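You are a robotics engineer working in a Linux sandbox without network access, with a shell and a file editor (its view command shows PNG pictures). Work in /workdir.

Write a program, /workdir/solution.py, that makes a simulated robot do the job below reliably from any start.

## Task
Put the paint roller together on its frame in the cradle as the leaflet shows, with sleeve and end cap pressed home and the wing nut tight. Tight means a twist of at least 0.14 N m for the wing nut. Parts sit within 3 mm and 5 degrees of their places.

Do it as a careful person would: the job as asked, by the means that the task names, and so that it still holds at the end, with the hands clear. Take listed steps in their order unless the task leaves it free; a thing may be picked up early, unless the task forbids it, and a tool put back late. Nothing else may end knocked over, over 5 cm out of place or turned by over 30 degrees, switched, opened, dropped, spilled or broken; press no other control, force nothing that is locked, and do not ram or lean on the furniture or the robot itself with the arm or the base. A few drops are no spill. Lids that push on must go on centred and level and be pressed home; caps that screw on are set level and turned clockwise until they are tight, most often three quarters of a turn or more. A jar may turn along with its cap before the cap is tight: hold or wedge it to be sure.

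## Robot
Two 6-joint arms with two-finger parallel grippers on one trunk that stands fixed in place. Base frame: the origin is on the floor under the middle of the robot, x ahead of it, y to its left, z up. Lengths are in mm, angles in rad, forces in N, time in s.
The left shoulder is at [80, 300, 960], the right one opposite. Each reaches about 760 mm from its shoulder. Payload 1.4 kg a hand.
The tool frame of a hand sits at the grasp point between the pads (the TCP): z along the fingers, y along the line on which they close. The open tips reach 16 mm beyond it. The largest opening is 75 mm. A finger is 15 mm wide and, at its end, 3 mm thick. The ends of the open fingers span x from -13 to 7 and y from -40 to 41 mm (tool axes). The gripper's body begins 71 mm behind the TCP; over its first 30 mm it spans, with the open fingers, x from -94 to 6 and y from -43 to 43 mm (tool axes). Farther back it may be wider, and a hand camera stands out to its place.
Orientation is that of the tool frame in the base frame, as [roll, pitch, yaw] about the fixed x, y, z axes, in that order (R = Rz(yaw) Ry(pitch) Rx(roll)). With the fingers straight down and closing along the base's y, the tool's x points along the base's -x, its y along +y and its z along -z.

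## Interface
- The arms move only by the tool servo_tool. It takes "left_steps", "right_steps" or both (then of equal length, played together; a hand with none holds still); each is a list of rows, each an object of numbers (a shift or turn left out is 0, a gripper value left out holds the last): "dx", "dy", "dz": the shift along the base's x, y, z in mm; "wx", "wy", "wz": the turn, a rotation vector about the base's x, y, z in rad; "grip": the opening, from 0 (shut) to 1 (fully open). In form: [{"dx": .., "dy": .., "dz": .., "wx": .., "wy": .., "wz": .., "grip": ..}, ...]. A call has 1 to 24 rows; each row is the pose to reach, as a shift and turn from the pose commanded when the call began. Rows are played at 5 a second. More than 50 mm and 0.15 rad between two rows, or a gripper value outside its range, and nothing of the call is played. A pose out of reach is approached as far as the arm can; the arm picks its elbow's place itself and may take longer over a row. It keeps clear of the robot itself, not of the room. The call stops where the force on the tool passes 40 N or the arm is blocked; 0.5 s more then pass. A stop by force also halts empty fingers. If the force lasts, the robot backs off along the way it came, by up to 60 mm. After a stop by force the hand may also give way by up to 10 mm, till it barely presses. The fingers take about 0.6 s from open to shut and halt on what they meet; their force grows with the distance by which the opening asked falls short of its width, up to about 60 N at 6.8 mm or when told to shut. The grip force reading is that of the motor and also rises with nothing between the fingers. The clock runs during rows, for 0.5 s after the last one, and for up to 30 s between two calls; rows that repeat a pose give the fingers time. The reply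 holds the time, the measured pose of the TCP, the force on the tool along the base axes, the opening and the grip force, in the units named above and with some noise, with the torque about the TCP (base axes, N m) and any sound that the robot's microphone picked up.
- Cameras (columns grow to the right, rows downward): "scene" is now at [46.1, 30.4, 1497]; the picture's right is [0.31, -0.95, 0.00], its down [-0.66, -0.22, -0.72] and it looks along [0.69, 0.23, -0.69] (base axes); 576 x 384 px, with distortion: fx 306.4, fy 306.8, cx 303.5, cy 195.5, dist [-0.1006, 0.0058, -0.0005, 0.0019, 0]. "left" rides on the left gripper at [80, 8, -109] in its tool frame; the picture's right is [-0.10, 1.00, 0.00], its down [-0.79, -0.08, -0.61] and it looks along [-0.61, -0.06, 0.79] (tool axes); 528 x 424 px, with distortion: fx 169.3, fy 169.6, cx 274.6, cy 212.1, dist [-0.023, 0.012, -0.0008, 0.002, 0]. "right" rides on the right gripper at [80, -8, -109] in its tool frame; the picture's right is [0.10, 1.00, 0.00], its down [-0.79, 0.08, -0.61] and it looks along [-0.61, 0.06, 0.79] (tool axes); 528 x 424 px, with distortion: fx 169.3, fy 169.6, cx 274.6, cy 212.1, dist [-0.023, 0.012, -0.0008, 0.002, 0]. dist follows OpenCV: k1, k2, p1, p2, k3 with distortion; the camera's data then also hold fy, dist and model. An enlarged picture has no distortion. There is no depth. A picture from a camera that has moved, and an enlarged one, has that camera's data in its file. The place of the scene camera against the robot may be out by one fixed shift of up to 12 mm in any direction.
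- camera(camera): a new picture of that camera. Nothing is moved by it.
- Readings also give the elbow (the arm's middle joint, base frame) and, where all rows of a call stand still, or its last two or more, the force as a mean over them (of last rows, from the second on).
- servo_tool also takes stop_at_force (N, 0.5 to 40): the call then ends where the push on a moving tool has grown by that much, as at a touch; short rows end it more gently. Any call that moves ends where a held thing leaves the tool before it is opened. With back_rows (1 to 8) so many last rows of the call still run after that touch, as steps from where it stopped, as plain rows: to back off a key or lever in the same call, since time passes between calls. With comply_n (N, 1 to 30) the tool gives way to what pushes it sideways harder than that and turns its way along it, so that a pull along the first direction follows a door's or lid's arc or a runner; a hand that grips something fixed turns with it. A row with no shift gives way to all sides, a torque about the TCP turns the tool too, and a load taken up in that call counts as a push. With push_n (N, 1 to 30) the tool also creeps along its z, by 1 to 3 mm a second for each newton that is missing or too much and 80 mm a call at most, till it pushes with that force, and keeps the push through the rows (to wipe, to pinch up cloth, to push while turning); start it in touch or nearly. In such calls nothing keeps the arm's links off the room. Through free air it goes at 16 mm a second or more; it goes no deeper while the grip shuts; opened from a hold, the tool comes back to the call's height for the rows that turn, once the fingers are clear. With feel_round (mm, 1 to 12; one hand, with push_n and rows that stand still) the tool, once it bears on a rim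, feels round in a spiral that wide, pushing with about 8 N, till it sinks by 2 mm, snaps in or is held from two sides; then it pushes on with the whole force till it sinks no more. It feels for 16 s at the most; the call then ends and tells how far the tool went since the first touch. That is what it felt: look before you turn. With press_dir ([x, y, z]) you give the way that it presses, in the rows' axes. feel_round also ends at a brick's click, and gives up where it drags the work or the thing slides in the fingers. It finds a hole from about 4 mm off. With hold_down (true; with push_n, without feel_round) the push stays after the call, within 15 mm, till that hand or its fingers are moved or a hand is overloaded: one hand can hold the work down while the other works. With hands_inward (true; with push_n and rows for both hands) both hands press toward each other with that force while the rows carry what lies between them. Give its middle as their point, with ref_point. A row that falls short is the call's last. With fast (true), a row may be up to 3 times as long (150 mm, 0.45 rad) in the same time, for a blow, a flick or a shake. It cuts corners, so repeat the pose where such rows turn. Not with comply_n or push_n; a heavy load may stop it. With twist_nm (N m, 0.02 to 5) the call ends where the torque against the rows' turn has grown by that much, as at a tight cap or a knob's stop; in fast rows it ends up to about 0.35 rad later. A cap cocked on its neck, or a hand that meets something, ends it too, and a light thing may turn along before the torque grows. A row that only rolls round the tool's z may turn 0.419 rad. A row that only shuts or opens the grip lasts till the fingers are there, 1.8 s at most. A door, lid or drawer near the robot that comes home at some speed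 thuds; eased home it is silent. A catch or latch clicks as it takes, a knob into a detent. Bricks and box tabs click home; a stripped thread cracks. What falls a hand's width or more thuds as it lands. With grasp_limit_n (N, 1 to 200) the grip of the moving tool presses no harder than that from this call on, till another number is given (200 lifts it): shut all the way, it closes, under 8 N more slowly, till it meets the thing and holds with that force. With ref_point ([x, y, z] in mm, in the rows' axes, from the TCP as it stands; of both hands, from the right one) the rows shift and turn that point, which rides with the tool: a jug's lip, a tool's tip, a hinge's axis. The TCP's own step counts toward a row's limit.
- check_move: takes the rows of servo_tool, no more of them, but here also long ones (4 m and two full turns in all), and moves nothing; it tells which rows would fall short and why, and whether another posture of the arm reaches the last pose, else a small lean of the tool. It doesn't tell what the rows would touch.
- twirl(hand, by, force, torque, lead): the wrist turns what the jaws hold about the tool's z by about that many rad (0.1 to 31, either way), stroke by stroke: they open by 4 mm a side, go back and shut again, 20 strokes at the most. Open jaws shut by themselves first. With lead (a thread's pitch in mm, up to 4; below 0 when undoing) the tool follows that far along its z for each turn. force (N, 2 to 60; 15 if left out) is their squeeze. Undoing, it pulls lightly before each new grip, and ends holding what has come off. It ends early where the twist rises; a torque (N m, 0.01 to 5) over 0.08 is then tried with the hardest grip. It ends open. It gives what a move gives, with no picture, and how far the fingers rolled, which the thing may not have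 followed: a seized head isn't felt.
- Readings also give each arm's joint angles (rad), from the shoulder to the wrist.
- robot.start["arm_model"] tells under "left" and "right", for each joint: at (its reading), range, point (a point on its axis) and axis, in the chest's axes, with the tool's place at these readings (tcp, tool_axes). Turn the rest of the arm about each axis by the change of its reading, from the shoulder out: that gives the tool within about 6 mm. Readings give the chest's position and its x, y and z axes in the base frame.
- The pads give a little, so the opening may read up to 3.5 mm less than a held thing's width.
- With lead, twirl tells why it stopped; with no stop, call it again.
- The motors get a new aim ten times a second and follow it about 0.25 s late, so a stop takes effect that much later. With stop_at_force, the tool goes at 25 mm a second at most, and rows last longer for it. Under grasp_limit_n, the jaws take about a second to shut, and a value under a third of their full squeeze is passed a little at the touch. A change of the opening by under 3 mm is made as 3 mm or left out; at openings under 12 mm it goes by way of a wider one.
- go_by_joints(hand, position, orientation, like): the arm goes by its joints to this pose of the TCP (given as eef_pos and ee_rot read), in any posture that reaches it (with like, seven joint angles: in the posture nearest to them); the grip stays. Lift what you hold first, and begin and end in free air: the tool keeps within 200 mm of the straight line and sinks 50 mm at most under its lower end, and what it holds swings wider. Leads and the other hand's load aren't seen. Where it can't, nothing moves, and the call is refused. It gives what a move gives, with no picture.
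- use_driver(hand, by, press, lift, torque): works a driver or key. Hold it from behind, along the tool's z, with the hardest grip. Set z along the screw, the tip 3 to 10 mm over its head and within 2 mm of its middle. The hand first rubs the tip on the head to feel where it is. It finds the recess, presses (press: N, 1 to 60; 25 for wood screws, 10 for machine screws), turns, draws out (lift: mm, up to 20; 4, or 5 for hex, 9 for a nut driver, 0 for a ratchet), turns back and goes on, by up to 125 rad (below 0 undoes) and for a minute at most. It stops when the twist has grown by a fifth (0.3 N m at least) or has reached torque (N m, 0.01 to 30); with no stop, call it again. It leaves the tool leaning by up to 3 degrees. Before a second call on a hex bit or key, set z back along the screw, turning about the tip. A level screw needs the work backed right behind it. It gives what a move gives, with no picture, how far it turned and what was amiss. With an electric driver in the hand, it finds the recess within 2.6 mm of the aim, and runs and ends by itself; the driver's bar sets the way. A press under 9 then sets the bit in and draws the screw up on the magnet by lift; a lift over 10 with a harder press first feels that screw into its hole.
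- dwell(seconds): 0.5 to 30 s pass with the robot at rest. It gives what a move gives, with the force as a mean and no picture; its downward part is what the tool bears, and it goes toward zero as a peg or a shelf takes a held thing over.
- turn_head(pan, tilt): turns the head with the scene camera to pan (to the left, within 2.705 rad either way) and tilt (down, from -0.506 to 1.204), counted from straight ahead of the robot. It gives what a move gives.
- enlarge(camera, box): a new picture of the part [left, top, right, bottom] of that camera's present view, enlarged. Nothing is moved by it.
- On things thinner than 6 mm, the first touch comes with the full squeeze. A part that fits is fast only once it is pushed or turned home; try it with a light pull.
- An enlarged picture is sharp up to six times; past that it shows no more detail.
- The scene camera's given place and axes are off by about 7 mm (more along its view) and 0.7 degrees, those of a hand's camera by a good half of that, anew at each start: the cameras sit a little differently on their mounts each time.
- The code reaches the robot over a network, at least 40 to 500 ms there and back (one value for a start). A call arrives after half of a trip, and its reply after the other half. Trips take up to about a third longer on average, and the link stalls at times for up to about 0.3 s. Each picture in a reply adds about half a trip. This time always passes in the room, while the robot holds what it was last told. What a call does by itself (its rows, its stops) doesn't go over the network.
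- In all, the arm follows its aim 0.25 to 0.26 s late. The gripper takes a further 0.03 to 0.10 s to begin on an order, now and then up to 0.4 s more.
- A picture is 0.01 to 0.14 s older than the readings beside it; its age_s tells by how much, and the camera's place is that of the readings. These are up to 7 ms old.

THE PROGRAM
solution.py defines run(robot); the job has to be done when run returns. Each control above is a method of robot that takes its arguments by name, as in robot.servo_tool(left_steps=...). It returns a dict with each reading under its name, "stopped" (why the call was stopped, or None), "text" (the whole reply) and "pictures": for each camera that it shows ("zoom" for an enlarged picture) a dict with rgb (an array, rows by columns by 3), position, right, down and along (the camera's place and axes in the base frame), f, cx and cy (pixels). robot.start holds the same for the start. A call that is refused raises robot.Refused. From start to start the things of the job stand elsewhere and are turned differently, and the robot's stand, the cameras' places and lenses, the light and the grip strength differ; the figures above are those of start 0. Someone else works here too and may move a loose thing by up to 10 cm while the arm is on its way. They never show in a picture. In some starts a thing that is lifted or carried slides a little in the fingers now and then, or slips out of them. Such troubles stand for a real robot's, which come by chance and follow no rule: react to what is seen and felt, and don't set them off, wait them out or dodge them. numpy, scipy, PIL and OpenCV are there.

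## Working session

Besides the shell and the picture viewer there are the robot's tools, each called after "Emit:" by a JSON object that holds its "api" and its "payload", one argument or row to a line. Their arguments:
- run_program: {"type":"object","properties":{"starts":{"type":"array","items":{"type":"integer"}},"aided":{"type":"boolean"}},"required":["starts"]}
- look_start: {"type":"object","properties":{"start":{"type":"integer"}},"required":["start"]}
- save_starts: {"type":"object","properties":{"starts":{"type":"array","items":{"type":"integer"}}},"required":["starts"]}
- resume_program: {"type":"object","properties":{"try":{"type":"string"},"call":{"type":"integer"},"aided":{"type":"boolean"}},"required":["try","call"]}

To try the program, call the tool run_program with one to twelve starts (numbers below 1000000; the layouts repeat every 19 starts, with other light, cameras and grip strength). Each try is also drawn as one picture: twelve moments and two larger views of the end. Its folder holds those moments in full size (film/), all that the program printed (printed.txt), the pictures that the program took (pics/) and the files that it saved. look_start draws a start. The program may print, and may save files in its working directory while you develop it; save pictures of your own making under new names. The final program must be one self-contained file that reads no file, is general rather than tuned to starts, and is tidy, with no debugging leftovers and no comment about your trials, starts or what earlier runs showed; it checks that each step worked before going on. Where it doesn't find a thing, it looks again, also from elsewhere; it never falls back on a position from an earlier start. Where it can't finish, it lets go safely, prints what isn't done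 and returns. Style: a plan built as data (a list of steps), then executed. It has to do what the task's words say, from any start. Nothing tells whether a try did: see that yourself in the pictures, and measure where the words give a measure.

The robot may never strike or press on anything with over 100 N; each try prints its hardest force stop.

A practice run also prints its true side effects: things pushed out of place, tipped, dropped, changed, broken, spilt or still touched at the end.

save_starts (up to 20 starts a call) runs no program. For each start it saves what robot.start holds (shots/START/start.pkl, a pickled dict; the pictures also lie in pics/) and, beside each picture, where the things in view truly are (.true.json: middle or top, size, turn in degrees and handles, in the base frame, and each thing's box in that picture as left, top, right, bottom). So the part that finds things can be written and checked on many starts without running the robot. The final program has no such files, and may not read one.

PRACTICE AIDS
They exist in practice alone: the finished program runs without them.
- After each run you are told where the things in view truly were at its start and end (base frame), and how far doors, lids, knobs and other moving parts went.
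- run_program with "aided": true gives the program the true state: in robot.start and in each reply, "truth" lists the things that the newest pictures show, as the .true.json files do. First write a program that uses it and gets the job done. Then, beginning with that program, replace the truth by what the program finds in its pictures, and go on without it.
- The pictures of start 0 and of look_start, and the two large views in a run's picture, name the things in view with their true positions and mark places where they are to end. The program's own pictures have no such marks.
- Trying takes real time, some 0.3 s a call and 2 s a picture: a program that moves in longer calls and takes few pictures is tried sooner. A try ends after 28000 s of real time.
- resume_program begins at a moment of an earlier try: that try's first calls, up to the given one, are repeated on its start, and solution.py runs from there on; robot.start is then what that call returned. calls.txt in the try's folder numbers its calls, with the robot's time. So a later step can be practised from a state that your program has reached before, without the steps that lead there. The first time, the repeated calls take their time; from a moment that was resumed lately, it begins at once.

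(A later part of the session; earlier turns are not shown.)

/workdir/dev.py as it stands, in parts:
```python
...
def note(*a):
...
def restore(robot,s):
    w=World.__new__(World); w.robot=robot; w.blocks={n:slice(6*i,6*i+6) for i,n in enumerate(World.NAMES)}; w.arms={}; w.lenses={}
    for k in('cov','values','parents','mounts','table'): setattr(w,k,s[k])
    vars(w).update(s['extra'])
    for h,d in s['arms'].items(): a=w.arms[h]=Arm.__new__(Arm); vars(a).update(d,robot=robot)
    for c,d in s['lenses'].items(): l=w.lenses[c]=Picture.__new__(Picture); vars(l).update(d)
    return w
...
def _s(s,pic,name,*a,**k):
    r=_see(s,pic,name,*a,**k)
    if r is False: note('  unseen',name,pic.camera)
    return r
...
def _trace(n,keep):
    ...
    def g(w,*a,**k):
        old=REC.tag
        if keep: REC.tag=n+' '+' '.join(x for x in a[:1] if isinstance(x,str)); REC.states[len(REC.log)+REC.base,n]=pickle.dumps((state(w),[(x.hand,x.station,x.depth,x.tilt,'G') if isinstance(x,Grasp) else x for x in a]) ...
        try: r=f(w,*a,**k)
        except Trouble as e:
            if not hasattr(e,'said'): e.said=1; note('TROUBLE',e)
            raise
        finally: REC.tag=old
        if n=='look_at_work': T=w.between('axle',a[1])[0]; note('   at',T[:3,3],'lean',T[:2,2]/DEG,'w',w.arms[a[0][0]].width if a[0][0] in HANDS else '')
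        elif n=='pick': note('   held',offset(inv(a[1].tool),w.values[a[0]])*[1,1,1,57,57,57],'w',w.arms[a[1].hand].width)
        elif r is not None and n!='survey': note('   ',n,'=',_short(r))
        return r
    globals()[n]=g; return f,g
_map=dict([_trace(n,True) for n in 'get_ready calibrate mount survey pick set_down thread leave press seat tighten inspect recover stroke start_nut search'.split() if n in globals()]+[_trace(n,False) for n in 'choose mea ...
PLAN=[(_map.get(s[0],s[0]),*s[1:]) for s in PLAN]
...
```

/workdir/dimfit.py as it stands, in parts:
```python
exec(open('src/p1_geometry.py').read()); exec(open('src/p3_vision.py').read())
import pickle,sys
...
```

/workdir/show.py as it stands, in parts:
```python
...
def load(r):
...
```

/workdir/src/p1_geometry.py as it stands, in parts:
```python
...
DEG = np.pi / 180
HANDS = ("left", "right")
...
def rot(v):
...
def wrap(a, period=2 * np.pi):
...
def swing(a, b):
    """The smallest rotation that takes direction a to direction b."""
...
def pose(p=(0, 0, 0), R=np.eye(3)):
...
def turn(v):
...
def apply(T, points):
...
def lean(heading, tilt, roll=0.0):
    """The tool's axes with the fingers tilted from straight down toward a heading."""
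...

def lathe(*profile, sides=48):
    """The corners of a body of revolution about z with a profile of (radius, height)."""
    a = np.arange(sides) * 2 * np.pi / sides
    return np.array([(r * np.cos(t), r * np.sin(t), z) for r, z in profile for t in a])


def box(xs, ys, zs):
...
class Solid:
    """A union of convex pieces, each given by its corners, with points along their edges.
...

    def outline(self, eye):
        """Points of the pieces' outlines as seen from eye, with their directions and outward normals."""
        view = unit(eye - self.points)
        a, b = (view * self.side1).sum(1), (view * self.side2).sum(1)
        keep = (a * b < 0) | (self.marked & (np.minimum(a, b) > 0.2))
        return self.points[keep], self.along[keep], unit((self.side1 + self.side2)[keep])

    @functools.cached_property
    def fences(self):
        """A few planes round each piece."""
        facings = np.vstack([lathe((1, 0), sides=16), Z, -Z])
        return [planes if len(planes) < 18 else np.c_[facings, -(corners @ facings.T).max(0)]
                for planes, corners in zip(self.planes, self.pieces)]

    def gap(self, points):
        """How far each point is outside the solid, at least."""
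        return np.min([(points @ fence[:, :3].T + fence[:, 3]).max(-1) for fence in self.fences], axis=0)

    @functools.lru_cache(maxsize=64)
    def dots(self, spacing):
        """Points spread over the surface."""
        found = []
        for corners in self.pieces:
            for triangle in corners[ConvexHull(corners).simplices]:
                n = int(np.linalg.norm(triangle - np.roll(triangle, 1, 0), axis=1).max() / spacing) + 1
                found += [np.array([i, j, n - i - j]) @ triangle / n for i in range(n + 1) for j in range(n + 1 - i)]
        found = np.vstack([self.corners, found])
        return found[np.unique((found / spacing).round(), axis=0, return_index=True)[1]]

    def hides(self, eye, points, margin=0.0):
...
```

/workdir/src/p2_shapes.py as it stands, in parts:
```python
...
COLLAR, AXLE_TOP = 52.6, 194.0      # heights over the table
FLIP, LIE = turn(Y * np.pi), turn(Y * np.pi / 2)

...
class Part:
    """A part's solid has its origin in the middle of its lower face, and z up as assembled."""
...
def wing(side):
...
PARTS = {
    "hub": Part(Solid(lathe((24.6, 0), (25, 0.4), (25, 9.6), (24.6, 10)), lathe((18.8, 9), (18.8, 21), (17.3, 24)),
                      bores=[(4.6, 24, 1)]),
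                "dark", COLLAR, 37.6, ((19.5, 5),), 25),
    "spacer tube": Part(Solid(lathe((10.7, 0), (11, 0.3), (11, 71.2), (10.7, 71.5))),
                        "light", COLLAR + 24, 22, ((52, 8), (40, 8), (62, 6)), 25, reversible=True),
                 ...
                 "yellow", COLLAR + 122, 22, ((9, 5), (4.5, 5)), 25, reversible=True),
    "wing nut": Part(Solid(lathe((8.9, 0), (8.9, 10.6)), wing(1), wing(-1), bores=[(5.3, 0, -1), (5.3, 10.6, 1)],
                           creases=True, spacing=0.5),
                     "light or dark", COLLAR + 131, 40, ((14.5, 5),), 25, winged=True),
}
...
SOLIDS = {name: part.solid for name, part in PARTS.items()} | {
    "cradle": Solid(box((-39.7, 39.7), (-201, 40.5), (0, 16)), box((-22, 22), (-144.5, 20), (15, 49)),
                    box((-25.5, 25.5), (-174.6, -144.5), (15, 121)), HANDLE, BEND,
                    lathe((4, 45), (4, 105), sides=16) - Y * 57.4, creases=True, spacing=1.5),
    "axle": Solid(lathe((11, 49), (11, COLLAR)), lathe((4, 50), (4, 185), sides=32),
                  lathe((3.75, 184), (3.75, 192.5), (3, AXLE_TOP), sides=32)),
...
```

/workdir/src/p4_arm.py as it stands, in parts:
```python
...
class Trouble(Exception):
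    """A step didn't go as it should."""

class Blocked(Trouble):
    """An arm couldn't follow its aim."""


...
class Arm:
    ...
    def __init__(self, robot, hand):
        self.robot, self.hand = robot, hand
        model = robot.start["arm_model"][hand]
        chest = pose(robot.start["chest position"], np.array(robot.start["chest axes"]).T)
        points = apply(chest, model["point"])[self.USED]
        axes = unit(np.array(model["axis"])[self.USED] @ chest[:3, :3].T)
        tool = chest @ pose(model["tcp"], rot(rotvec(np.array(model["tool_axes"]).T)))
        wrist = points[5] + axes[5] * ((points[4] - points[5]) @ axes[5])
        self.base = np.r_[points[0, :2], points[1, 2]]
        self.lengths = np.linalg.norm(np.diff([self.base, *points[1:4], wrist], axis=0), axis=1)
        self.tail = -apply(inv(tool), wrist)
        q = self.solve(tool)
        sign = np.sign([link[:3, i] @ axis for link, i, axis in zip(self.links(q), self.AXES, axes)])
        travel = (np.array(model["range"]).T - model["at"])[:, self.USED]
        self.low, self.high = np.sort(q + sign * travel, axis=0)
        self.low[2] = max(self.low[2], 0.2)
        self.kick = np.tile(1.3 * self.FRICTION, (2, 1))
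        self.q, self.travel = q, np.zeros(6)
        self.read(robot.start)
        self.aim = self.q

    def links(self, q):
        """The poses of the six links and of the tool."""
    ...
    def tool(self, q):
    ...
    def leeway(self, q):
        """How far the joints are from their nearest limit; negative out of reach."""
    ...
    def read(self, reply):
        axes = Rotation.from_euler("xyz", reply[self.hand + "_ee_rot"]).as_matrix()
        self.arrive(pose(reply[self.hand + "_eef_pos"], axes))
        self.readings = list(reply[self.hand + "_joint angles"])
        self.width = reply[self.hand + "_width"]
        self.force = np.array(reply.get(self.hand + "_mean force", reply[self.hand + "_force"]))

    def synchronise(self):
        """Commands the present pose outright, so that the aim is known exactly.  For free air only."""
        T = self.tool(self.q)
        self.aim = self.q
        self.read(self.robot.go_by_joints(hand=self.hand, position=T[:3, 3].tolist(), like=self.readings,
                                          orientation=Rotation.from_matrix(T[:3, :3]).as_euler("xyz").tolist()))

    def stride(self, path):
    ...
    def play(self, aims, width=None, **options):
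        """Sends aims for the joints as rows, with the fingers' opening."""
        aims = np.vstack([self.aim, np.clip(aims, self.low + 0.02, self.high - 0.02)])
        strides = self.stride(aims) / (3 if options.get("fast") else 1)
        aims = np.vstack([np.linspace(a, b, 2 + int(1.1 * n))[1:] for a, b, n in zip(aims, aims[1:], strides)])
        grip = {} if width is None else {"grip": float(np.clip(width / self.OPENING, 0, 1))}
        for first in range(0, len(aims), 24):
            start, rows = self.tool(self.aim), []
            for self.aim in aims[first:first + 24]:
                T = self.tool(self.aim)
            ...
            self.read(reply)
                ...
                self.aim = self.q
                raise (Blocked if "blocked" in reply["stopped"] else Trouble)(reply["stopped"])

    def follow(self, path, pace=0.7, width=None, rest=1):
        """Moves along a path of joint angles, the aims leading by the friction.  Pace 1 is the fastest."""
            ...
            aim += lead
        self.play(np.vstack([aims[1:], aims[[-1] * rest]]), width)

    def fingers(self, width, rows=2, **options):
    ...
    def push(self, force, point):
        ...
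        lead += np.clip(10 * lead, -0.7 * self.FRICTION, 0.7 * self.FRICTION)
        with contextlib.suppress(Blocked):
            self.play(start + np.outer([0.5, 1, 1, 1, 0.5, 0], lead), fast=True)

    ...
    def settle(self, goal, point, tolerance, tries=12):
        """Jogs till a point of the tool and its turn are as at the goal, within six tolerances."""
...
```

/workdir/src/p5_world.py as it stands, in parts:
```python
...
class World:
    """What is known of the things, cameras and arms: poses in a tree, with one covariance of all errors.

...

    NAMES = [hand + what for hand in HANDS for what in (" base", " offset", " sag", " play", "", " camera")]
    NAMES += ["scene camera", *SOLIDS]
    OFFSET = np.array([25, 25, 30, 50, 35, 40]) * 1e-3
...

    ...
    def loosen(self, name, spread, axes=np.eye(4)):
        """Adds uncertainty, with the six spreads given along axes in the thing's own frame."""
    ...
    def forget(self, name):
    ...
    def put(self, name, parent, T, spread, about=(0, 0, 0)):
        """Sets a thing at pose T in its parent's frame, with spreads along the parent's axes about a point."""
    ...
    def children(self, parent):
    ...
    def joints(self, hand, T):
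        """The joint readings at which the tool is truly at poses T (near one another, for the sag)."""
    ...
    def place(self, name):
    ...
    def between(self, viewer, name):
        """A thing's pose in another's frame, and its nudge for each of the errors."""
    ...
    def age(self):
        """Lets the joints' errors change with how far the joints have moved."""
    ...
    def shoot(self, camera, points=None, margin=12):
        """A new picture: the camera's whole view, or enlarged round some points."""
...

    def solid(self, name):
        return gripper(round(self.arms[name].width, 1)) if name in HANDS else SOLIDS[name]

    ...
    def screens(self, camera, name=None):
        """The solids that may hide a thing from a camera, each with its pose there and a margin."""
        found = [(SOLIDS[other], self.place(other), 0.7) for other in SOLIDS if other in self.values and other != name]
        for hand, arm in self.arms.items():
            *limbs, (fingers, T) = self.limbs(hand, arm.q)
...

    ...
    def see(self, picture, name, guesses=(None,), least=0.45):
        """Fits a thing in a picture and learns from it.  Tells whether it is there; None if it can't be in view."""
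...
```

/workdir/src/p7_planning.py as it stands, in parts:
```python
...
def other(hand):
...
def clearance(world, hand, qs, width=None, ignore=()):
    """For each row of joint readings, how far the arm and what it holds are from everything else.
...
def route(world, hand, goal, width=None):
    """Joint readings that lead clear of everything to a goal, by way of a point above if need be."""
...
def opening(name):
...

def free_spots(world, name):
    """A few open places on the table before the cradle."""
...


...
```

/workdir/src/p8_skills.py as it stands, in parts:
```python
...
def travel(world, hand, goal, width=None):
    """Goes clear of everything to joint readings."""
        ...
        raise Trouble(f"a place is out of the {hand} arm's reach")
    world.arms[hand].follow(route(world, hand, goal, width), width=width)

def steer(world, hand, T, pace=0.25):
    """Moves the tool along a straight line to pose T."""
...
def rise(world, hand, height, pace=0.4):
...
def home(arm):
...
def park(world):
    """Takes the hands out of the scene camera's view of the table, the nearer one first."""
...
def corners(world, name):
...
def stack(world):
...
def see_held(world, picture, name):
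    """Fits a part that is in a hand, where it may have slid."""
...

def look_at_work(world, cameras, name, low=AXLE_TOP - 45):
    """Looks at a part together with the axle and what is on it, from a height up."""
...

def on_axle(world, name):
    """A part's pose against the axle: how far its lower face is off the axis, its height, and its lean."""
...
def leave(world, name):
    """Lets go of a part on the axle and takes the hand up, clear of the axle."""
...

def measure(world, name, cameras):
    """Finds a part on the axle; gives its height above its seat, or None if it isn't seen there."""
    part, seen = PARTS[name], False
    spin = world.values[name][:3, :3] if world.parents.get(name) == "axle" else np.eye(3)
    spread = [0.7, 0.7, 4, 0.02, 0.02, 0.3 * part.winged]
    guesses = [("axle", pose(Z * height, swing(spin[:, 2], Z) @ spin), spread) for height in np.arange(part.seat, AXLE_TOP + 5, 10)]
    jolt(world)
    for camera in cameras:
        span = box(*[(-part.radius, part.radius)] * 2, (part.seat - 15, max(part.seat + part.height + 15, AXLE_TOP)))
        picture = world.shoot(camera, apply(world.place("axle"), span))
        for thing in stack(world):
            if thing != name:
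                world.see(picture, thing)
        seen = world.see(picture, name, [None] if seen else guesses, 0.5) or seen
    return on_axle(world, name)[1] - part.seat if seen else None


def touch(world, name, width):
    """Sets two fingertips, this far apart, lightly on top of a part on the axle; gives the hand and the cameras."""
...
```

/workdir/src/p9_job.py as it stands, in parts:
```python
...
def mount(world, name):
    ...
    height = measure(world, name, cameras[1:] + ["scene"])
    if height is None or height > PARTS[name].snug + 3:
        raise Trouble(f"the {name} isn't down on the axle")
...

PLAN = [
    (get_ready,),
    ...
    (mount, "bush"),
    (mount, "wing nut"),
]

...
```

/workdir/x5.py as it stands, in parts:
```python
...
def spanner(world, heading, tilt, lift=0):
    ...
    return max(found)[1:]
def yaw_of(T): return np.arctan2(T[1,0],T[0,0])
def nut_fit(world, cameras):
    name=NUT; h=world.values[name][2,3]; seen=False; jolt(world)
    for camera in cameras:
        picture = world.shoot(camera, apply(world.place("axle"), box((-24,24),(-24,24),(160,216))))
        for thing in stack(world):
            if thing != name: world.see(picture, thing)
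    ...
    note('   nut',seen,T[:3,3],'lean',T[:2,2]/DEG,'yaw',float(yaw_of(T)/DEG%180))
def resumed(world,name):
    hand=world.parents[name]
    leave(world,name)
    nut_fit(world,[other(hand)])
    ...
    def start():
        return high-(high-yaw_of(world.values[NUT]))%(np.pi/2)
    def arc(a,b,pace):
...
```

View /workdir/v/m1.png

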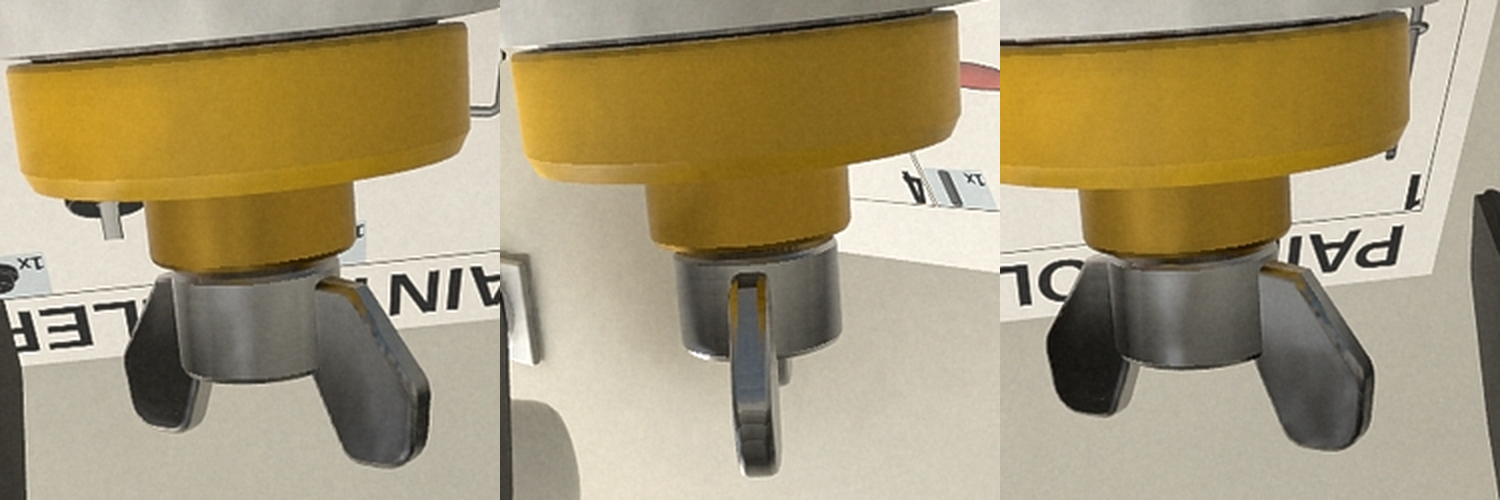

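```bash
cd /workdir
python3 - <<'E'
import re
def sub(f,a,b,n=1):
    s=open(f).read(); assert s.count(a)>=1,(f,a); open(f,'w').write(s.replace(a,b) if n==0 else s.replace(a,b,n))
sub('src/p2_shapes.py','"light or dark", COLLAR + 131, 40','"light or dark", COLLAR + 132.8, 40')
sub('src/p2_shapes.py','''

@functools.lru_cache(maxsize=64)
def gripper''','''

@functools.cache
def assembly(*names):
    """The axle with some parts on their seats, as one solid."""
    return Solid(*SOLIDS["axle"].pieces, *[piece + Z * PARTS[name].seat for name in names for piece in SOLIDS[name].pieces])


@functools.lru_cache(maxsize=64)
def gripper''')
sub('src/p4_arm.py','''class Blocked(Trouble):
    """An arm couldn't follow its aim."""''','''class Stopped(Trouble):
    """An arm met resistance and didn't follow its aim."""''')
sub('src/p4_arm.py','''raise (Blocked if "blocked" in reply["stopped"] else Trouble)(reply["stopped"])''','''raise Stopped(reply["stopped"])''')
sub('src/p4_arm.py','suppress(Blocked)','suppress(Stopped)')
sub('src/p4_arm.py','def follow(self, path, pace=0.7, width=None, rest=1):','def follow(self, path, pace=0.7, width=None, rest=1, **options):')
sub('src/p4_arm.py','aims[[-1] * rest]]), width)','aims[[-1] * rest]]), width, **options)')
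sub('src/p4_arm.py','''        self.force = np.array(reply.get(self.hand + "_mean force", reply[self.hand + "_force"]))
''','''        self.twist = reply[self.hand + "_ft_torque"][2]
''')
sub('src/p5_world.py','''NAMES += ["scene camera", *SOLIDS]''','''NAMES += ["scene camera", *SOLIDS, "stack"]''')
sub('src/p5_world.py','''    def solid(self, name):
        return''','''    def seated(self):
        """The round parts that are at their places on the axle."""
        return [name for name in self.children("axle")
                if abs(self.values[name][2, 3] - PARTS[name].seat) < 2 and not PARTS[name].winged]

    def solid(self, name):
        if name == "stack":
            return assembly(*self.seated())
        return''')
sub('src/p5_world.py','''        found = [(SOLIDS[other], self.place(other), 0.7) for other in SOLIDS if other in self.values and other != name]
''','''        own = ["axle", *self.seated()] if name == "stack" else [name]
        found = [(SOLIDS[other], self.place(other), 0.7) for other in SOLIDS if other in self.values and other not in own]
''')
s=open('src/p8_skills.py').read()
a=s.index('def look_at_work'); b=s.index('def on_axle')
s=s[:a]+'''def see_stack(world, picture, but=None):
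    """Fits the axle and the parts on it: first as a whole, which is hard to mistake, then one by one."""
    found = world.see(picture, "stack", [("axle", np.eye(4), [0.8, 0.8, 0.5, 0.008, 0.008, 0], 150 * Z)], 0.35)
    world.forget("stack")
    for thing in stack(world)[::-1] if found else ():
        if thing != but:
            world.see(picture, thing)
    return found


def look_at_work(world, cameras, name, low=AXLE_TOP - 45):
    """Looks at a part together with the axle and what is on it, from a height up."""
    for camera in cameras:
        points = np.vstack([corners(world, name), apply(world.place("axle"), box((-9, 9), (-9, 9), (low, low + 45)))])
        picture = world.shoot(camera, points)
        see_stack(world, picture)
        if world.parents[name] in HANDS and not see_held(world, picture, name) and camera == world.parents[name]:
            raise Trouble(f"the {name} isn't seen in the hand")


def jolt(world):
    """Allows for the frame's having shifted in the cradle under a touch, and the parts on their axle."""
    world.loosen("axle", [0.4, 0.8, 0.1, 0.008, 0.004, 0], pose(Z * 20))
    for name in world.children("axle"):
        T = world.values[name]
        centred = pose(Z * T[2, 3], swing(T[:3, 2], Z) @ T[:3, :3])
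        world.put(name, "axle", centred, [0.6, 0.6, 0.5, 0.012, 0.012, 0.1 * PARTS[name].winged])


'''+s[b:]
a=s.index('def measure'); b=s.index('def touch')
s=s[:a]+'''def measure(world, name, cameras):
    """Finds a part on the axle; gives its height above its seat, or None if it isn't seen there."""
    part, seen = PARTS[name], False
    guesses = [("axle", pose(Z * height, rot(Z * yaw)), [0.6, 0.6, 4, 0.02, 0.02, 0.15 * part.winged])
               for height in np.arange(part.seat, AXLE_TOP + 5, 10) for yaw in np.arange(0, 180 if part.winged else 1, 15) * DEG]
    span = box(*[(-part.radius, part.radius)] * 2, (part.seat - 25, max(part.seat + part.height + 10, AXLE_TOP)))
    jolt(world)
    for camera in cameras:
        picture = world.shoot(camera, apply(world.place("axle"), span))
        if see_stack(world, picture, name) is not False or not part.winged:
            seen = world.see(picture, name, [None] if seen else guesses, 0.5) or seen
    return on_axle(world, name)[1] - part.seat if seen else None


'''+s[b:]
s+='''

def sweep(world, hand, tilt, start, end, **options):
    """Swings the fingers round the wing nut from one heading to another."""
    path = np.array([spanner(world, heading, tilt) for heading in np.linspace(start, end, 10)[1:]])
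    world.arms[hand].follow(world.joints(hand, path), 0.8, **options)


def stroke(world, hand, tilt, start, end, squeeze, twist):
    """Grips the wing nut, turns the hand from one heading toward another till it meets a twist, and lets go.

    Gives how far the hand and the nut have turned, and the nut's height above its seat.
    """
    arm, before = world.arms[hand], yaw_of(world.place(NUT))
    arm.settle(world.joints(hand, spanner(world, start, tilt)), 4 * Z, [4, 3, 4, 0.1, 0.1, 0.15])
    arm.fingers(0, rows=5, grasp_limit_n=squeeze)
    with contextlib.suppress(Stopped):
        sweep(world, hand, tilt, start, end, twist_nm=twist)
    arm.fingers(opening(NUT), rows=2)
    height = measure(world, NUT, [hand])
    if height is None:
        raise Trouble(f"the {NUT} isn't seen on the axle")
    swept = start - heading_of(world, hand)
    return swept, swept / 2 + wrap(before - yaw_of(world.place(NUT)) - swept / 2, np.pi), height


def heading_of(world, hand):
    return yaw_of(world.between("axle", hand)[0] @ turn(-Z * np.pi / 2)) + np.pi / 2 * 0
'''
s=s.replace('''yaw_of(world.between("axle", hand)[0] @ turn(-Z * np.pi / 2)) + np.pi / 2 * 0''','''yaw_of(world.between("axle", hand)[0])''').replace('yaw_of(world.place(NUT))','yaw_of(world.values[NUT])')
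open('src/p8_skills.py','w').write(s)
sub('src/p1_geometry.py','''def lathe(''','''def yaw_of(T):
    """How far a pose is turned about the upright, going by its y axis."""
    return float(np.arctan2(-T[0, 1], T[1, 1]))


def lathe(''')
sub('src/p2_shapes.py','''FLIP, LIE =''','''NUT = "wing nut"
FLIP, LIE =''')
sub('src/p2_shapes.py','''    "wing nut": Part(Solid(lathe((8.9, 0), (8.9, 10.6)), wing(1), wing(-1), bores=[(5.3, 0, -1), (5.3, 10.6, 1)],
                           creases=True, spacing=0.5),
                     "light''','''    NUT: Part(Solid(lathe((8.9, 0), (8.9, 10.6)), wing(1), wing(-1), bores=[(5.3, 0, -1), (5.3, 10.6, 1)],
                    creases=True, spacing=0.5),
              "light''')
sub('src/p7_planning.py','''def free_spots(''','''def spanner(world, heading, tilt):
    """The tool's pose with the fingers on either side of the wing nut."""
    return world.place("axle") @ pose(Z * (world.values[NUT][2, 3] + 14), lean(heading, tilt)) @ pose(-4 * Z)


def swivel(world):
    """The hand and the tilt with which the fingers can swing widest round the wing nut, and the headings' range."""
    headings, found = np.arange(-130, 131, 5) * DEG, []
    for hand, tilt in itertools.product(HANDS, np.array([60, 70, 80, 90]) * DEG):
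        qs = world.joints(hand, np.array([spanner(world, heading, tilt) for heading in headings]))
        free = np.flatnonzero(world.arms[hand].leeway(qs) > 0.1)
        if len(free):
            free = free[clearance(world, hand, qs[free], opening(NUT), ("axle", *PARTS, *HANDS)) > 15]
        for span in np.split(headings[free], np.flatnonzero(np.diff(free) > 1) + 1):
            if len(span) > 20:
                spare = max(np.ptp(span) - 130 * DEG, 0) / 2
                found.append((np.ptp(span) - 2 * spare - 0.2 * tilt, hand, tilt, span[0] + spare, span[-1] - spare))
    if not found:
        raise Trouble(f"no hand has room to turn the {NUT}")
    return max(found)[1:]


def free_spots(''')
sub('src/p9_job.py','''    if height is None or height > PARTS[name].snug + 3:''','''    if height is None or height > PARTS[name].snug + 3:''')
sub('src/p2_shapes.py','''25, winged=True),''','''25, snug=7.4, winged=True),''')
sub('src/p9_job.py','''PLAN = [''','''def tighten(world):
    """Runs the wing nut down by quarter turns, held by its tips and by its sides in turn, and makes it tight."""
    hand, tilt, low, high = swivel(world)
    travel(world, other(hand), home(world.arms[other(hand)]))
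    middle = spanner(world, (low + high) / 2, tilt)
    travel(world, hand, world.joints(hand, pose(Z * 45) @ middle), opening(NUT))
    if measure(world, NUT, [hand]) is None:
        raise Trouble(f"the {NUT} isn't seen on the axle")
    steer(world, hand, spanner(world, (low + high) / 2, tilt))
    firm = False
    for _ in range(60):
        yaw = yaw_of(world.values[NUT])
        start = high - (high - yaw) % (np.pi / 2)
        by_tips = abs(wrap(start - yaw, np.pi)) < 0.1
        end = max(high - 100 * DEG, low) if by_tips else max(high - 115 * DEG, low)
        if firm:
            end = max(start - (25 if by_tips else 50) * DEG, low)
        sweep(world, hand, tilt, heading_of(world, hand), start)
        swept, turned, height = stroke(world, hand, tilt, start, end, *((30, 0.4) if firm else (15, 0.25)))
        if firm and turned < 6 * DEG:
            break
        firm = height < 1 and turned < start - end - (10 if firm else 35) * DEG
    else:
        raise Trouble(f"the {NUT} doesn't come tight")
    rise(world, hand, 50)
    park(world)


PLAN = [''')
sub('src/p9_job.py','''    (mount, "wing nut"),
''','''    (mount, NUT),
    (tighten,),
''')
sub('dev.py',"""    for h,d in s['arms'].items()""","""    if len(w.cov)<6*len(World.NAMES): w.cov=np.pad(w.cov,(0,6*len(World.NAMES)-len(w.cov)))
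    for h,d in s['arms'].items()""")
sub('dev.py',"tighten inspect recover stroke start_nut search","tighten inspect recover search")
sub('dev.py',"'choose measure look_at_work'","'choose measure look_at_work stroke swivel'")
sub('dev.py',"""        elif n=='pick':""","""        elif n=='stroke': e=[e for e in REC.log if 'twist_nm' in e['args']][-1]; note(f'   stroke {a[2]/DEG:.0f}>{a[3]/DEG:.0f} F{a[4]} swept {r[0]/DEG:.0f} turned {r[1]/DEG:.0f} h {r[2]:.1f} w',e[a[0]+'_width'],'tz',e[a[0]+'_ft_torque'][2],'yaw',round(yaw_of(w.values[NUT])/DEG%180))
        elif n=='measure' and REC.tag.startswith('tighten') and r is not None: pass
        elif n=='pick':""")
sub('dev.py',"if r is False: note(","if r is False and (name=='stack' or s.parents.get(name)!='axle' and name!='axle'): note(")
open('x6.py','w').write('''def resumed(world,name):
    leave(world,name); measure(world,name,['left']); tighten(world)
''')
E
python3 build.py dev x6.py 017_start4:341:leave 018_start8:461:leave
```

```text
1752 lines
```

Emit:
{"api": "resume_program", "payload": {
  "try": "018_start8",
  "call": 461
}}

```text
start 8: the program ran to its end; ended at 1047 s after 224 calls; force stops 0; side effects: none; picture: runs/022_start8/film.png
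truly, at the start (base frame, mm): roller hub middle [463.0, -86.0, 752.0], turned -180.0 degrees; spacer tube middle [491.0, 81.0, 776.0], turned 86.0 degrees; brass bush middle [384.0, -93.0, 744.0], turned -90.0 degrees; roller sleeve middle [534.0, 196.0, 768.0], turned 146.0 degrees; roller end cap middle [586.0, 91.0, 753.0], turned 119.0 degrees; wing nut middle [393.0, -30.0, 749.0], turned -129.0 degrees; roller frame middle [560.0, -107.0, 846.0], turned -90.0 degrees; desk fan speed dial middle [687.0, -592.0, 957.0], turned to 0.0 degrees (shut 0.0, open 120.0)
truly, at the end (base frame, mm): roller hub middle [560.0, -5.0, 805.0], turned 179.0 degrees; brass bush middle [560.0, -5.0, 919.0], turned 140.0 degrees; roller sleeve middle [560.0, -5.0, 853.0], turned 149.0 degrees; roller end cap middle [560.0, -5.0, 902.0], turned 127.0 degrees; wing nut middle [560.0, -5.0, 936.0], turned 120.0 degrees; roller frame middle [560.0, -107.0, 846.0], turned -90.0 degrees; paint stirring stick middle [448.0, -690.0, 912.0], turned -93.0 degrees
truly, parts that move: desk fan speed dial turns from 0 (shut) to 120 (open) degrees: 0 at the start, 0 to 0 on the way, 0 at the end
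calls 224 pics 40 clock 1047.0 real 719
```

```bash
cd /workdir; cat runs/022_start8/notes.txt | cut -c1-170 | head -120
```

```text
[461 t0] > leave (wing nut)
[464 t578]     measure = 7.38
[464 t578] > tighten ()
[464 t578]     swivel = (left,1.40,-1.66,0.61)
[473 t601]    stroke 31>-65 F15 swept 95 turned 94 h 7.0 w 38.90 tz 0.06 yaw 117
[478 t614]    stroke 27>-80 F15 swept 105 turned 78 h 6.6 w 20.50 tz 0.07 yaw 39
[485 t624]    stroke -51>-80 F15 swept 29 turned 29 h 6.3 w 6.50 tz 0.06 yaw 10
[490 t636]    stroke 10>-65 F15 swept 75 turned 74 h 6.0 w 38.90 tz 0.04 yaw 117
[495 t649]    stroke 27>-80 F15 swept 105 turned 78 h 5.9 w 20.50 tz 0.10 yaw 39
[501 t659]    stroke -51>-80 F15 swept 28 turned 29 h 5.7 w 3.00 tz -0.01 yaw 10
[506 t671]    stroke 10>-65 F15 swept 75 turned 75 h 5.3 w 38.90 tz 0.05 yaw 115
[511 t684]    stroke 25>-80 F15 swept 104 turned 77 h 5.0 w 20.50 tz 0.07 yaw 38
[517 t694]    stroke -52>-80 F15 swept 28 turned 29 h 4.8 w 3.00 tz 0.01 yaw 10
[522 t706]    stroke 10>-65 F15 swept 74 turned 74 h 4.6 w 38.90 tz 0.07 yaw 116
[527 t719]    stroke 26>-80 F15 swept 105 turned 76 h 4.4 w 20.50 tz 0.09 yaw 39
[533 t728]    stroke -51>-80 F15 swept 29 turned 29 h 4.4 w 3.00 tz 0.09 yaw 10
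[538 t740]    stroke 10>-65 F15 swept 75 turned 74 h 4.1 w 38.90 tz 0.07 yaw 116
[543 t754]    stroke 26>-80 F15 swept 105 turned 77 h 3.8 w 20.50 tz 0.09 yaw 39
[549 t763]    stroke -51>-80 F15 swept 29 turned 29 h 3.7 w 3.20 tz 0.01 yaw 10
[554 t775]    stroke 10>-65 F15 swept 74 turned 74 h 3.3 w 38.90 tz 0.10 yaw 116
[559 t788]    stroke 26>-80 F15 swept 105 turned 76 h 3.1 w 20.80 tz 0.06 yaw 40
[565 t797]    stroke -50>-80 F15 swept 30 turned 29 h 3.0 w 3.00 tz 0.05 yaw 10
[570 t809]    stroke 10>-65 F15 swept 75 turned 75 h 2.7 w 38.90 tz 0.10 yaw 115
[575 t822]    stroke 25>-80 F15 swept 105 turned 75 h 2.4 w 21.10 tz 0.05 yaw 40
[581 t832]    stroke -50>-80 F15 swept 31 turned 26 h 2.1 w 5.70 tz 0.03 yaw 15
[586 t844]    stroke 15>-65 F15 swept 79 turned 85 h 1.8 w 38.90 tz 0.06 yaw 110
[591 t856]    stroke 20>-80 F15 swept 99 turned 70 h 1.8 w 20.50 tz 0.09 yaw 39
[597 t866]    stroke -51>-80 F15 swept 29 turned 26 h 1.4 w 3.00 tz 0.03 yaw 13
[602 t879]    stroke 13>-65 F15 swept 78 turned 80 h 1.4 w 39.20 tz 0.06 yaw 113
[607 t891]    stroke 23>-80 F15 swept 102 turned 73 h 1.1 w 20.80 tz 0.09 yaw 40
[613 t901]    stroke -50>-80 F15 swept 30 turned 30 h 0.9 w 2.70 tz -0.02 yaw 10
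[618 t912]    stroke 10>-65 F15 swept 75 turned 74 h 0.9 w 38.90 tz 0.08 yaw 116
[623 t925]    stroke 26>-80 F15 swept 105 turned 77 h 0.4 w 21.30 tz 0.11 yaw 39
[629 t935]    stroke -51>-80 F15 swept 29 turned 29 h 0.2 w 3.00 tz 0.04 yaw 10
[634 t947]    stroke 10>-65 F15 swept 75 turned 75 h 0.1 w 38.90 tz 0.08 yaw 116
[639 t960]    stroke 26>-80 F15 swept 104 turned 77 h -0.1 w 20.50 tz 0.08 yaw 39
[645 t970]    stroke -51>-80 F15 swept 29 turned 29 h -0.3 w 3.20 tz -0.01 yaw 10
[650 t982]    stroke 10>-65 F15 swept 74 turned 74 h -0.5 w 38.90 tz 0.05 yaw 116
[655 t995]    stroke 26>-80 F15 swept 104 turned 72 h -0.9 w 20.50 tz 0.21 yaw 44
[659 t1004] STOP stopped in row 9 (left hand): the torque grew by the amount asked; the commanded pose is now the measured one
[661 t1005]    stroke -46>-80 F15 swept 32 turned 13 h -0.8 w 12.70 tz 0.50 yaw 31
[664 t1014] STOP stopped in row 4 (left hand): the torque grew by the amount asked; the commanded pose is now the measured one
[666 t1016]    stroke 31>-65 F15 swept 5 turned -0 h -0.5 w 38.90 tz -0.18 yaw 31
[683 t1039]    stroke 31>6 F30 swept 23 turned -0 h -0.3 w 36.70 tz 0.15 yaw 31
```

```bash
cd /workdir; tail -12 runs/022_start8/calls.txt | cut -c1-150; cat > x7.py <<'E'
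def resumed(world):
    for arm in world.arms.values(): arm.read(REC.start); arm.travel+=1; arm.aim=arm.q
    hand='left'; tilt=1.4; arm=world.arms[hand]; arm.synchronise(); world.age()
    note(measure(world,NUT,[hand]), yaw_of(world.values[NUT])/DEG)
    for F,tw in ((15,.3),(25,.3),(25,5),(40,5),(60,5),(60,5)):
        start=wrap(yaw_of(world.values[NUT])+45*DEG+np.pi/2,np.pi)-np.pi/2
        start=start-np.pi if start>35*DEG else start
        start=max(start,-75*DEG)
        sweep(world,hand,tilt,heading_of(world,hand),start)
        stroke(world,hand,tilt,start,start-20*DEG,F,tw)
    rise(world,hand,50)
E
python3 - <<'E'
import pickle
D=pickle.load(open('/workdir/runs/022_start8/log.pkl','rb'))
for e in D['log'][-24:]: print(e['n'],e['name'],e.get('left_width'),e.get('left_ft_torque'),e.get('left_finger_force'),e.get('left_eef_pos'))
E
python3 build.py dev x7.py 022_start8:464:tighten
```

```text
674 1026.5 s servo_tool
675 1027.6 s servo_tool
676 1029.0 s servo_tool
677 1030.8 s servo_tool
678 1032.2 s servo_tool
679 1033.7 s servo_tool
680 1035.3 s servo_tool
681 1038.2 s servo_tool
682 1039.1 s servo_tool
683 1039.2 s enlarge
684 1042.0 s servo_tool
685 1047.0 s servo_tool
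662 servo_tool 61.6 [0.01, 0.02, -0.01] 0.0 [567.3, -4.5, 935.8]
663 servo_tool 41.0 [-0.01, 0.0, -0.02] 0.2 [568.2, -3.9, 937.1]
664 servo_tool 38.9 [-0.06, 0.0, -0.18] 15.2 [569.9, -4.8, 936.1]
665 servo_tool 61.8 [0.0, -0.03, -0.05] 0.1 [567.5, -1.1, 936.9]
666 enlarge None None None None
667 servo_tool 61.8 [-0.02, 0.02, -0.05] 0.1 [563.5, -2.2, 936.1]
668 servo_tool 61.8 [-0.04, 0.04, -0.03] 0.1 [562.7, -0.9, 944.2]
669 servo_tool 61.8 [-0.05, 0.03, -0.04] 0.1 [560.5, 1.2, 934.6]
670 servo_tool 61.8 [0.02, 0.01, -0.04] 0.1 [562.8, -1.4, 949.6]
671 servo_tool 61.8 [0.0, 0.03, -0.07] 0.1 [560.9, 0.8, 934.3]
672 servo_tool 61.8 [-0.02, 0.01, 0.01] 0.2 [558.7, 7.3, 946.4]
673 servo_tool 61.8 [-0.03, -0.02, -0.05] 0.5 [558.4, 7.4, 946.2]
674 servo_tool 62.1 [0.0, -0.19, -0.16] 0.3 [555.9, 8.3, 936.9]
675 servo_tool 62.1 [0.01, -0.04, 0.07] 1.5 [554.6, 8.1, 934.3]
676 servo_tool 61.8 [0.05, -0.01, -0.03] 0.1 [557.0, 5.9, 928.0]
677 servo_tool 61.8 [0.07, -0.01, 0.02] 0.1 [556.9, 7.9, 931.7]
678 servo_tool 61.8 [0.07, 0.04, 0.03] 0.0 [561.7, 1.7, 947.4]
679 servo_tool 61.8 [0.04, -0.02, 0.02] 0.2 [556.4, 7.2, 938.8]
680 servo_tool 38.6 [0.06, 0.02, 0.1] 28.4 [562.6, -1.1, 930.8]
681 servo_tool 36.7 [-0.16, -0.1, 0.15] 26.7 [568.4, -2.9, 920.2]
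682 servo_tool 61.8 [-0.02, -0.04, 0.0] 0.1 [572.6, -10.5, 924.0]
683 enlarge None None None None
684 servo_tool 61.8 [0.01, -0.05, 0.02] 0.0 [579.1, -15.8, 973.0]
685 servo_tool 61.8 [0.0, -0.03, 0.03] 0.1 [237.5, 313.0, 1016.0]
1761 lines
```

```bash
cd /workdir; python3 - <<'E'
def sub(f,a,b,n=1):
    s=open(f).read(); assert s.count(a)>=1,(f,a); open(f,'w').write(s.replace(a,b) if n==0 else s.replace(a,b,n))
sub('src/p4_arm.py','''        self.aim = self.q

    def links''','''        self.aim, self.astray = self.q, True

    def links''')
sub('src/p4_arm.py','''        """Commands the present pose outright, so that the aim is known exactly.  For free air only."""
        T = self.tool(self.q)
        self.aim = self.q
        self.read(self.robot.go_by_joints(hand=self.hand, position=T[:3, 3].tolist(), like=self.readings,
                                          orientation=Rotation.from_matrix(T[:3, :3]).as_euler("xyz").tolist()))
''','''        """Commands the present pose outright if the aim isn't known exactly, as after a stop.  For free air only."""
        if self.astray:
            T = self.tool(self.q)
            self.aim, self.astray = self.q, False
            self.read(self.robot.go_by_joints(hand=self.hand, position=T[:3, 3].tolist(), like=self.readings,
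                                              orientation=Rotation.from_matrix(T[:3, :3]).as_euler("xyz").tolist()))
''')
sub('src/p4_arm.py','''                self.aim = self.q
                raise''','''                self.aim, self.astray = self.q, True
                raise''')
sub('src/p4_arm.py','''        self.twist = reply[self.hand + "_ft_torque"][2]
''','')
sub('src/p8_skills.py','''    world.arms[hand].follow(route(''','''    world.arms[hand].synchronise()
    world.arms[hand].follow(route(''')
s=open('src/p8_skills.py').read()
a=s.index('def stroke')
s=s[:a]+'''def stroke(world, hand, tilt, start, end, squeeze, twist):
    """Grips the wing nut at a heading, turns it toward another heading till it meets a twist, and lets go.

    Tells whether it met that twist, how far the nut has turned, and its height above its seat.
    """
    arm, before = world.arms[hand], yaw_of(world.values[NUT])
    sweep(world, hand, tilt, start)
    arm.settle(world.joints(hand, spanner(world, start, tilt)), 4 * Z, [4, 3, 4, 0.1, 0.1, 0.15], tries=4)
    arm.fingers(0, rows=5, grasp_limit_n=squeeze)
    with contextlib.suppress(Stopped):
        sweep(world, hand, tilt, end, twist_nm=twist)
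    resisted = arm.astray
    arm.fingers(opening(NUT))
    arm.synchronise()
    height = measure(world, NUT, [hand])
    if height is None:
        raise Trouble(f"the {NUT} isn't seen on the axle")
    half = (start - end) / 2
    return resisted, half + wrap(before - yaw_of(world.values[NUT]) - half, np.pi), height
'''
s=s.replace('''def sweep(world, hand, tilt, start, end, **options):
    """Swings the fingers round the wing nut from one heading to another."""
    path = np.array([spanner(world, heading, tilt) for heading in np.linspace(start, end, 10)[1:]])
    world.arms[hand].follow(world.joints(hand, path), 0.8, **options)
''','''def sweep(world, hand, tilt, heading, **options):
    """Swings the fingers round the wing nut to a heading."""
    headings = np.linspace(yaw_of(world.between("axle", hand)[0]), heading, 10)[1:]
    path = world.joints(hand, np.array([spanner(world, heading, tilt) for heading in headings]))
    world.arms[hand].follow(path, 0.9, **options)
''')
open('src/p8_skills.py','w').write(s)
sub('dev.py',"swept {r[0]/DEG:.0f}","stop {r[0]}")
sub('dev.py',"vars(a).update(d,robot=robot)","vars(a).update(dict(dict(astray=False),**d),robot=robot)")
sub('x7.py',"arm.synchronise()","arm.astray=True; arm.synchronise()")
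sub('x7.py',"        sweep(world,hand,tilt,heading_of(world,hand),start)\n","")
E
python3 build.py dev x7.py 022_start8:464:tighten
```

```text
1761 lines
```

Emit:
{"api": "resume_program", "payload": {
  "try": "022_start8",
  "call": 665
}}

```text
start 8: the program ran to its end; ended at 1075 s after 41 calls; force stops 0; side effects: none; picture: runs/023_start8/film.png
truly, at the start (base frame, mm): roller hub middle [463.0, -86.0, 752.0], turned -180.0 degrees; spacer tube middle [491.0, 81.0, 776.0], turned 86.0 degrees; brass bush middle [384.0, -93.0, 744.0], turned -90.0 degrees; roller sleeve middle [534.0, 196.0, 768.0], turned 146.0 degrees; roller end cap middle [586.0, 91.0, 753.0], turned 119.0 degrees; wing nut middle [393.0, -30.0, 749.0], turned -129.0 degrees; roller frame middle [560.0, -107.0, 846.0], turned -90.0 degrees; desk fan speed dial middle [687.0, -592.0, 957.0], turned to 0.0 degrees (shut 0.0, open 120.0)
truly, at the end (base frame, mm): roller hub middle [560.0, -4.0, 805.0], turned -175.0 degrees; brass bush middle [560.0, -5.0, 919.0], turned 166.0 degrees; roller sleeve middle [560.0, -4.0, 853.0], turned 156.0 degrees; roller end cap middle [560.0, -5.0, 902.0], turned 154.0 degrees; wing nut middle [560.0, -5.0, 936.0], turned 120.0 degrees; roller frame middle [560.0, -107.0, 846.0], turned -90.0 degrees; paint roller leaflet middle [768.0, 36.0, 873.0], turned -80.0 degrees; paint stirring stick middle [448.0, -690.0, 912.0], turned -93.0 degrees
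truly, parts that move: desk fan speed dial turns from 0 (shut) to 120 (open) degrees: 0 at the start, 0 to 0 on the way, 0 at the end
calls 41 pics 7 clock 1074.9 real 89
```

```bash
cd /workdir; cat runs/023_start8/notes.txt | cut -c1-170 | head -120; python3 - <<'E'
import pickle
D=pickle.load(open('/workdir/runs/023_start8/log.pkl','rb'))
for e in D['log']:
    if 'left_width' in e: print(e['n'],e['name'][:5],e.get('left_width'),e.get('left_ft_torque'),e.get('left_finger_force'),e.get('left_eef_pos'),e['args'].get('twist_nm',''))
E
```

```text
[466 t1016]     measure = -0.30
[466 t1016] -0.30 30.24
[469 t1026] STOP stopped in row 6 (left hand): the torque grew by the amount asked; the commanded pose is now the measured one
[472 t1028]     measure = 0.44
[472 t1028]    stroke -75>-95 F15 stop True turned -0 h 0.4 w 21.90 tz 0.29 yaw 31
[477 t1036] STOP stopped in row 5 (left hand): the torque grew by the amount asked; the commanded pose is now the measured one
[480 t1038]     measure = -0.15
[480 t1038]    stroke -75>-95 F25 stop True turned -0 h -0.1 w 5.40 tz 0.05 yaw 31
[486 t1046]     measure = 0.30
[486 t1046]    stroke -75>-95 F25 stop False turned -0 h 0.3 w 20.50 tz 1.11 yaw 31
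[492 t1055]     measure = -0.66
[492 t1055]    stroke -75>-95 F40 stop False turned 1 h -0.7 w 18.10 tz 1.15 yaw 30
[498 t1064]     measure = 0.21
[498 t1064]    stroke -75>-95 F60 stop False turned -2 h 0.2 w 18.90 tz 2.28 yaw 31
[504 t1072]     measure = -0.69
[504 t1072]    stroke -75>-95 F60 stop False turned 2 h -0.7 w 18.90 tz 2.27 yaw 30
465 go_by 61.8 [-0.02, -0.02, 0.0] 0.0 [567.6, -0.3, 936.6] 
467 servo 61.8 [-0.03, -0.04, 0.04] 0.1 [569.3, -0.3, 932.5] 
468 servo 40.8 [-0.02, -0.02, 0.03] 0.2 [568.4, -0.8, 932.3] 
469 servo 21.9 [0.0, -0.01, 0.29] 10.1 [571.5, -5.5, 943.8] 0.3
470 servo 61.0 [0.0, -0.03, -0.02] 0.0 [571.7, -5.8, 943.8] 
471 go_by 61.0 [0.02, 0.0, -0.01] 0.0 [571.3, -6.0, 943.9] 
473 servo 61.0 [0.0, -0.01, -0.05] 0.0 [568.5, -2.4, 921.0] 
474 servo 61.0 [0.01, -0.02, 0.0] 0.1 [570.1, -3.2, 935.5] 
475 servo 61.0 [-0.01, -0.03, 0.0] 0.1 [570.5, -2.2, 932.4] 
476 servo 33.2 [0.02, 0.03, -0.01] 0.1 [570.4, -2.2, 932.3] 
477 servo 5.4 [-0.05, -0.03, 0.05] 5.6 [572.4, -3.5, 945.8] 0.3
478 servo 61.3 [0.0, -0.02, 0.01] 0.1 [595.9, 3.7, 946.6] 
479 go_by 61.8 [0.01, 0.03, -0.05] 0.0 [597.8, 4.8, 946.6] 
481 servo 61.8 [0.03, 0.05, -0.03] 0.1 [563.2, -5.8, 927.1] 
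482 servo 61.8 [0.02, 0.03, 0.04] 0.1 [566.1, -4.9, 928.2] 
483 servo 34.0 [0.02, 0.0, -0.02] 0.0 [565.9, -5.5, 928.3] 
484 servo 20.5 [0.21, 0.13, 1.11] 26.5 [571.0, -1.9, 942.1] 5
485 servo 61.8 [-0.02, 0.02, -0.02] 0.0 [569.1, -2.9, 942.5] 
487 servo 61.8 [0.0, 0.01, -0.05] 0.0 [568.0, -1.8, 922.1] 
488 servo 61.8 [0.02, 0.01, -0.01] 0.1 [570.0, -1.6, 934.4] 
489 servo 13.5 [0.11, 0.01, 0.0] 0.0 [569.9, -1.5, 934.8] 
490 servo 18.1 [0.13, 0.23, 1.15] 36.8 [570.0, 1.8, 940.8] 5
491 servo 61.3 [-0.05, -0.02, -0.02] 0.1 [568.2, 1.3, 938.4] 
493 servo 61.3 [0.04, 0.0, -0.05] 0.1 [569.3, -1.8, 923.2] 
494 servo 61.3 [0.0, 0.0, -0.03] 0.0 [570.3, -1.4, 932.4] 
495 servo 16.5 [0.03, 0.0, 0.03] 57.0 [570.4, -1.0, 932.6] 
496 servo 18.9 [-0.38, 0.03, 2.28] 56.6 [571.8, -0.1, 937.4] 5
497 servo 61.8 [0.02, 0.03, -0.03] 0.0 [571.3, -0.4, 937.6] 
499 servo 61.8 [-0.01, 0.0, -0.04] 0.0 [568.6, -1.4, 923.1] 
500 servo 61.8 [-0.03, -0.01, 0.03] 0.1 [569.5, -1.3, 931.2] 
501 servo 16.5 [0.0, 0.02, -0.01] 57.1 [569.6, -1.0, 931.2] 
502 servo 18.9 [-0.49, 0.01, 2.27] 57.1 [571.5, -0.2, 936.3] 5
503 servo 61.6 [-0.05, -0.05, -0.01] 0.0 [569.8, -1.2, 937.6] 
505 servo 61.6 [-0.01, -0.01, 0.0] 0.2 [567.8, -0.5, 972.6] 
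```

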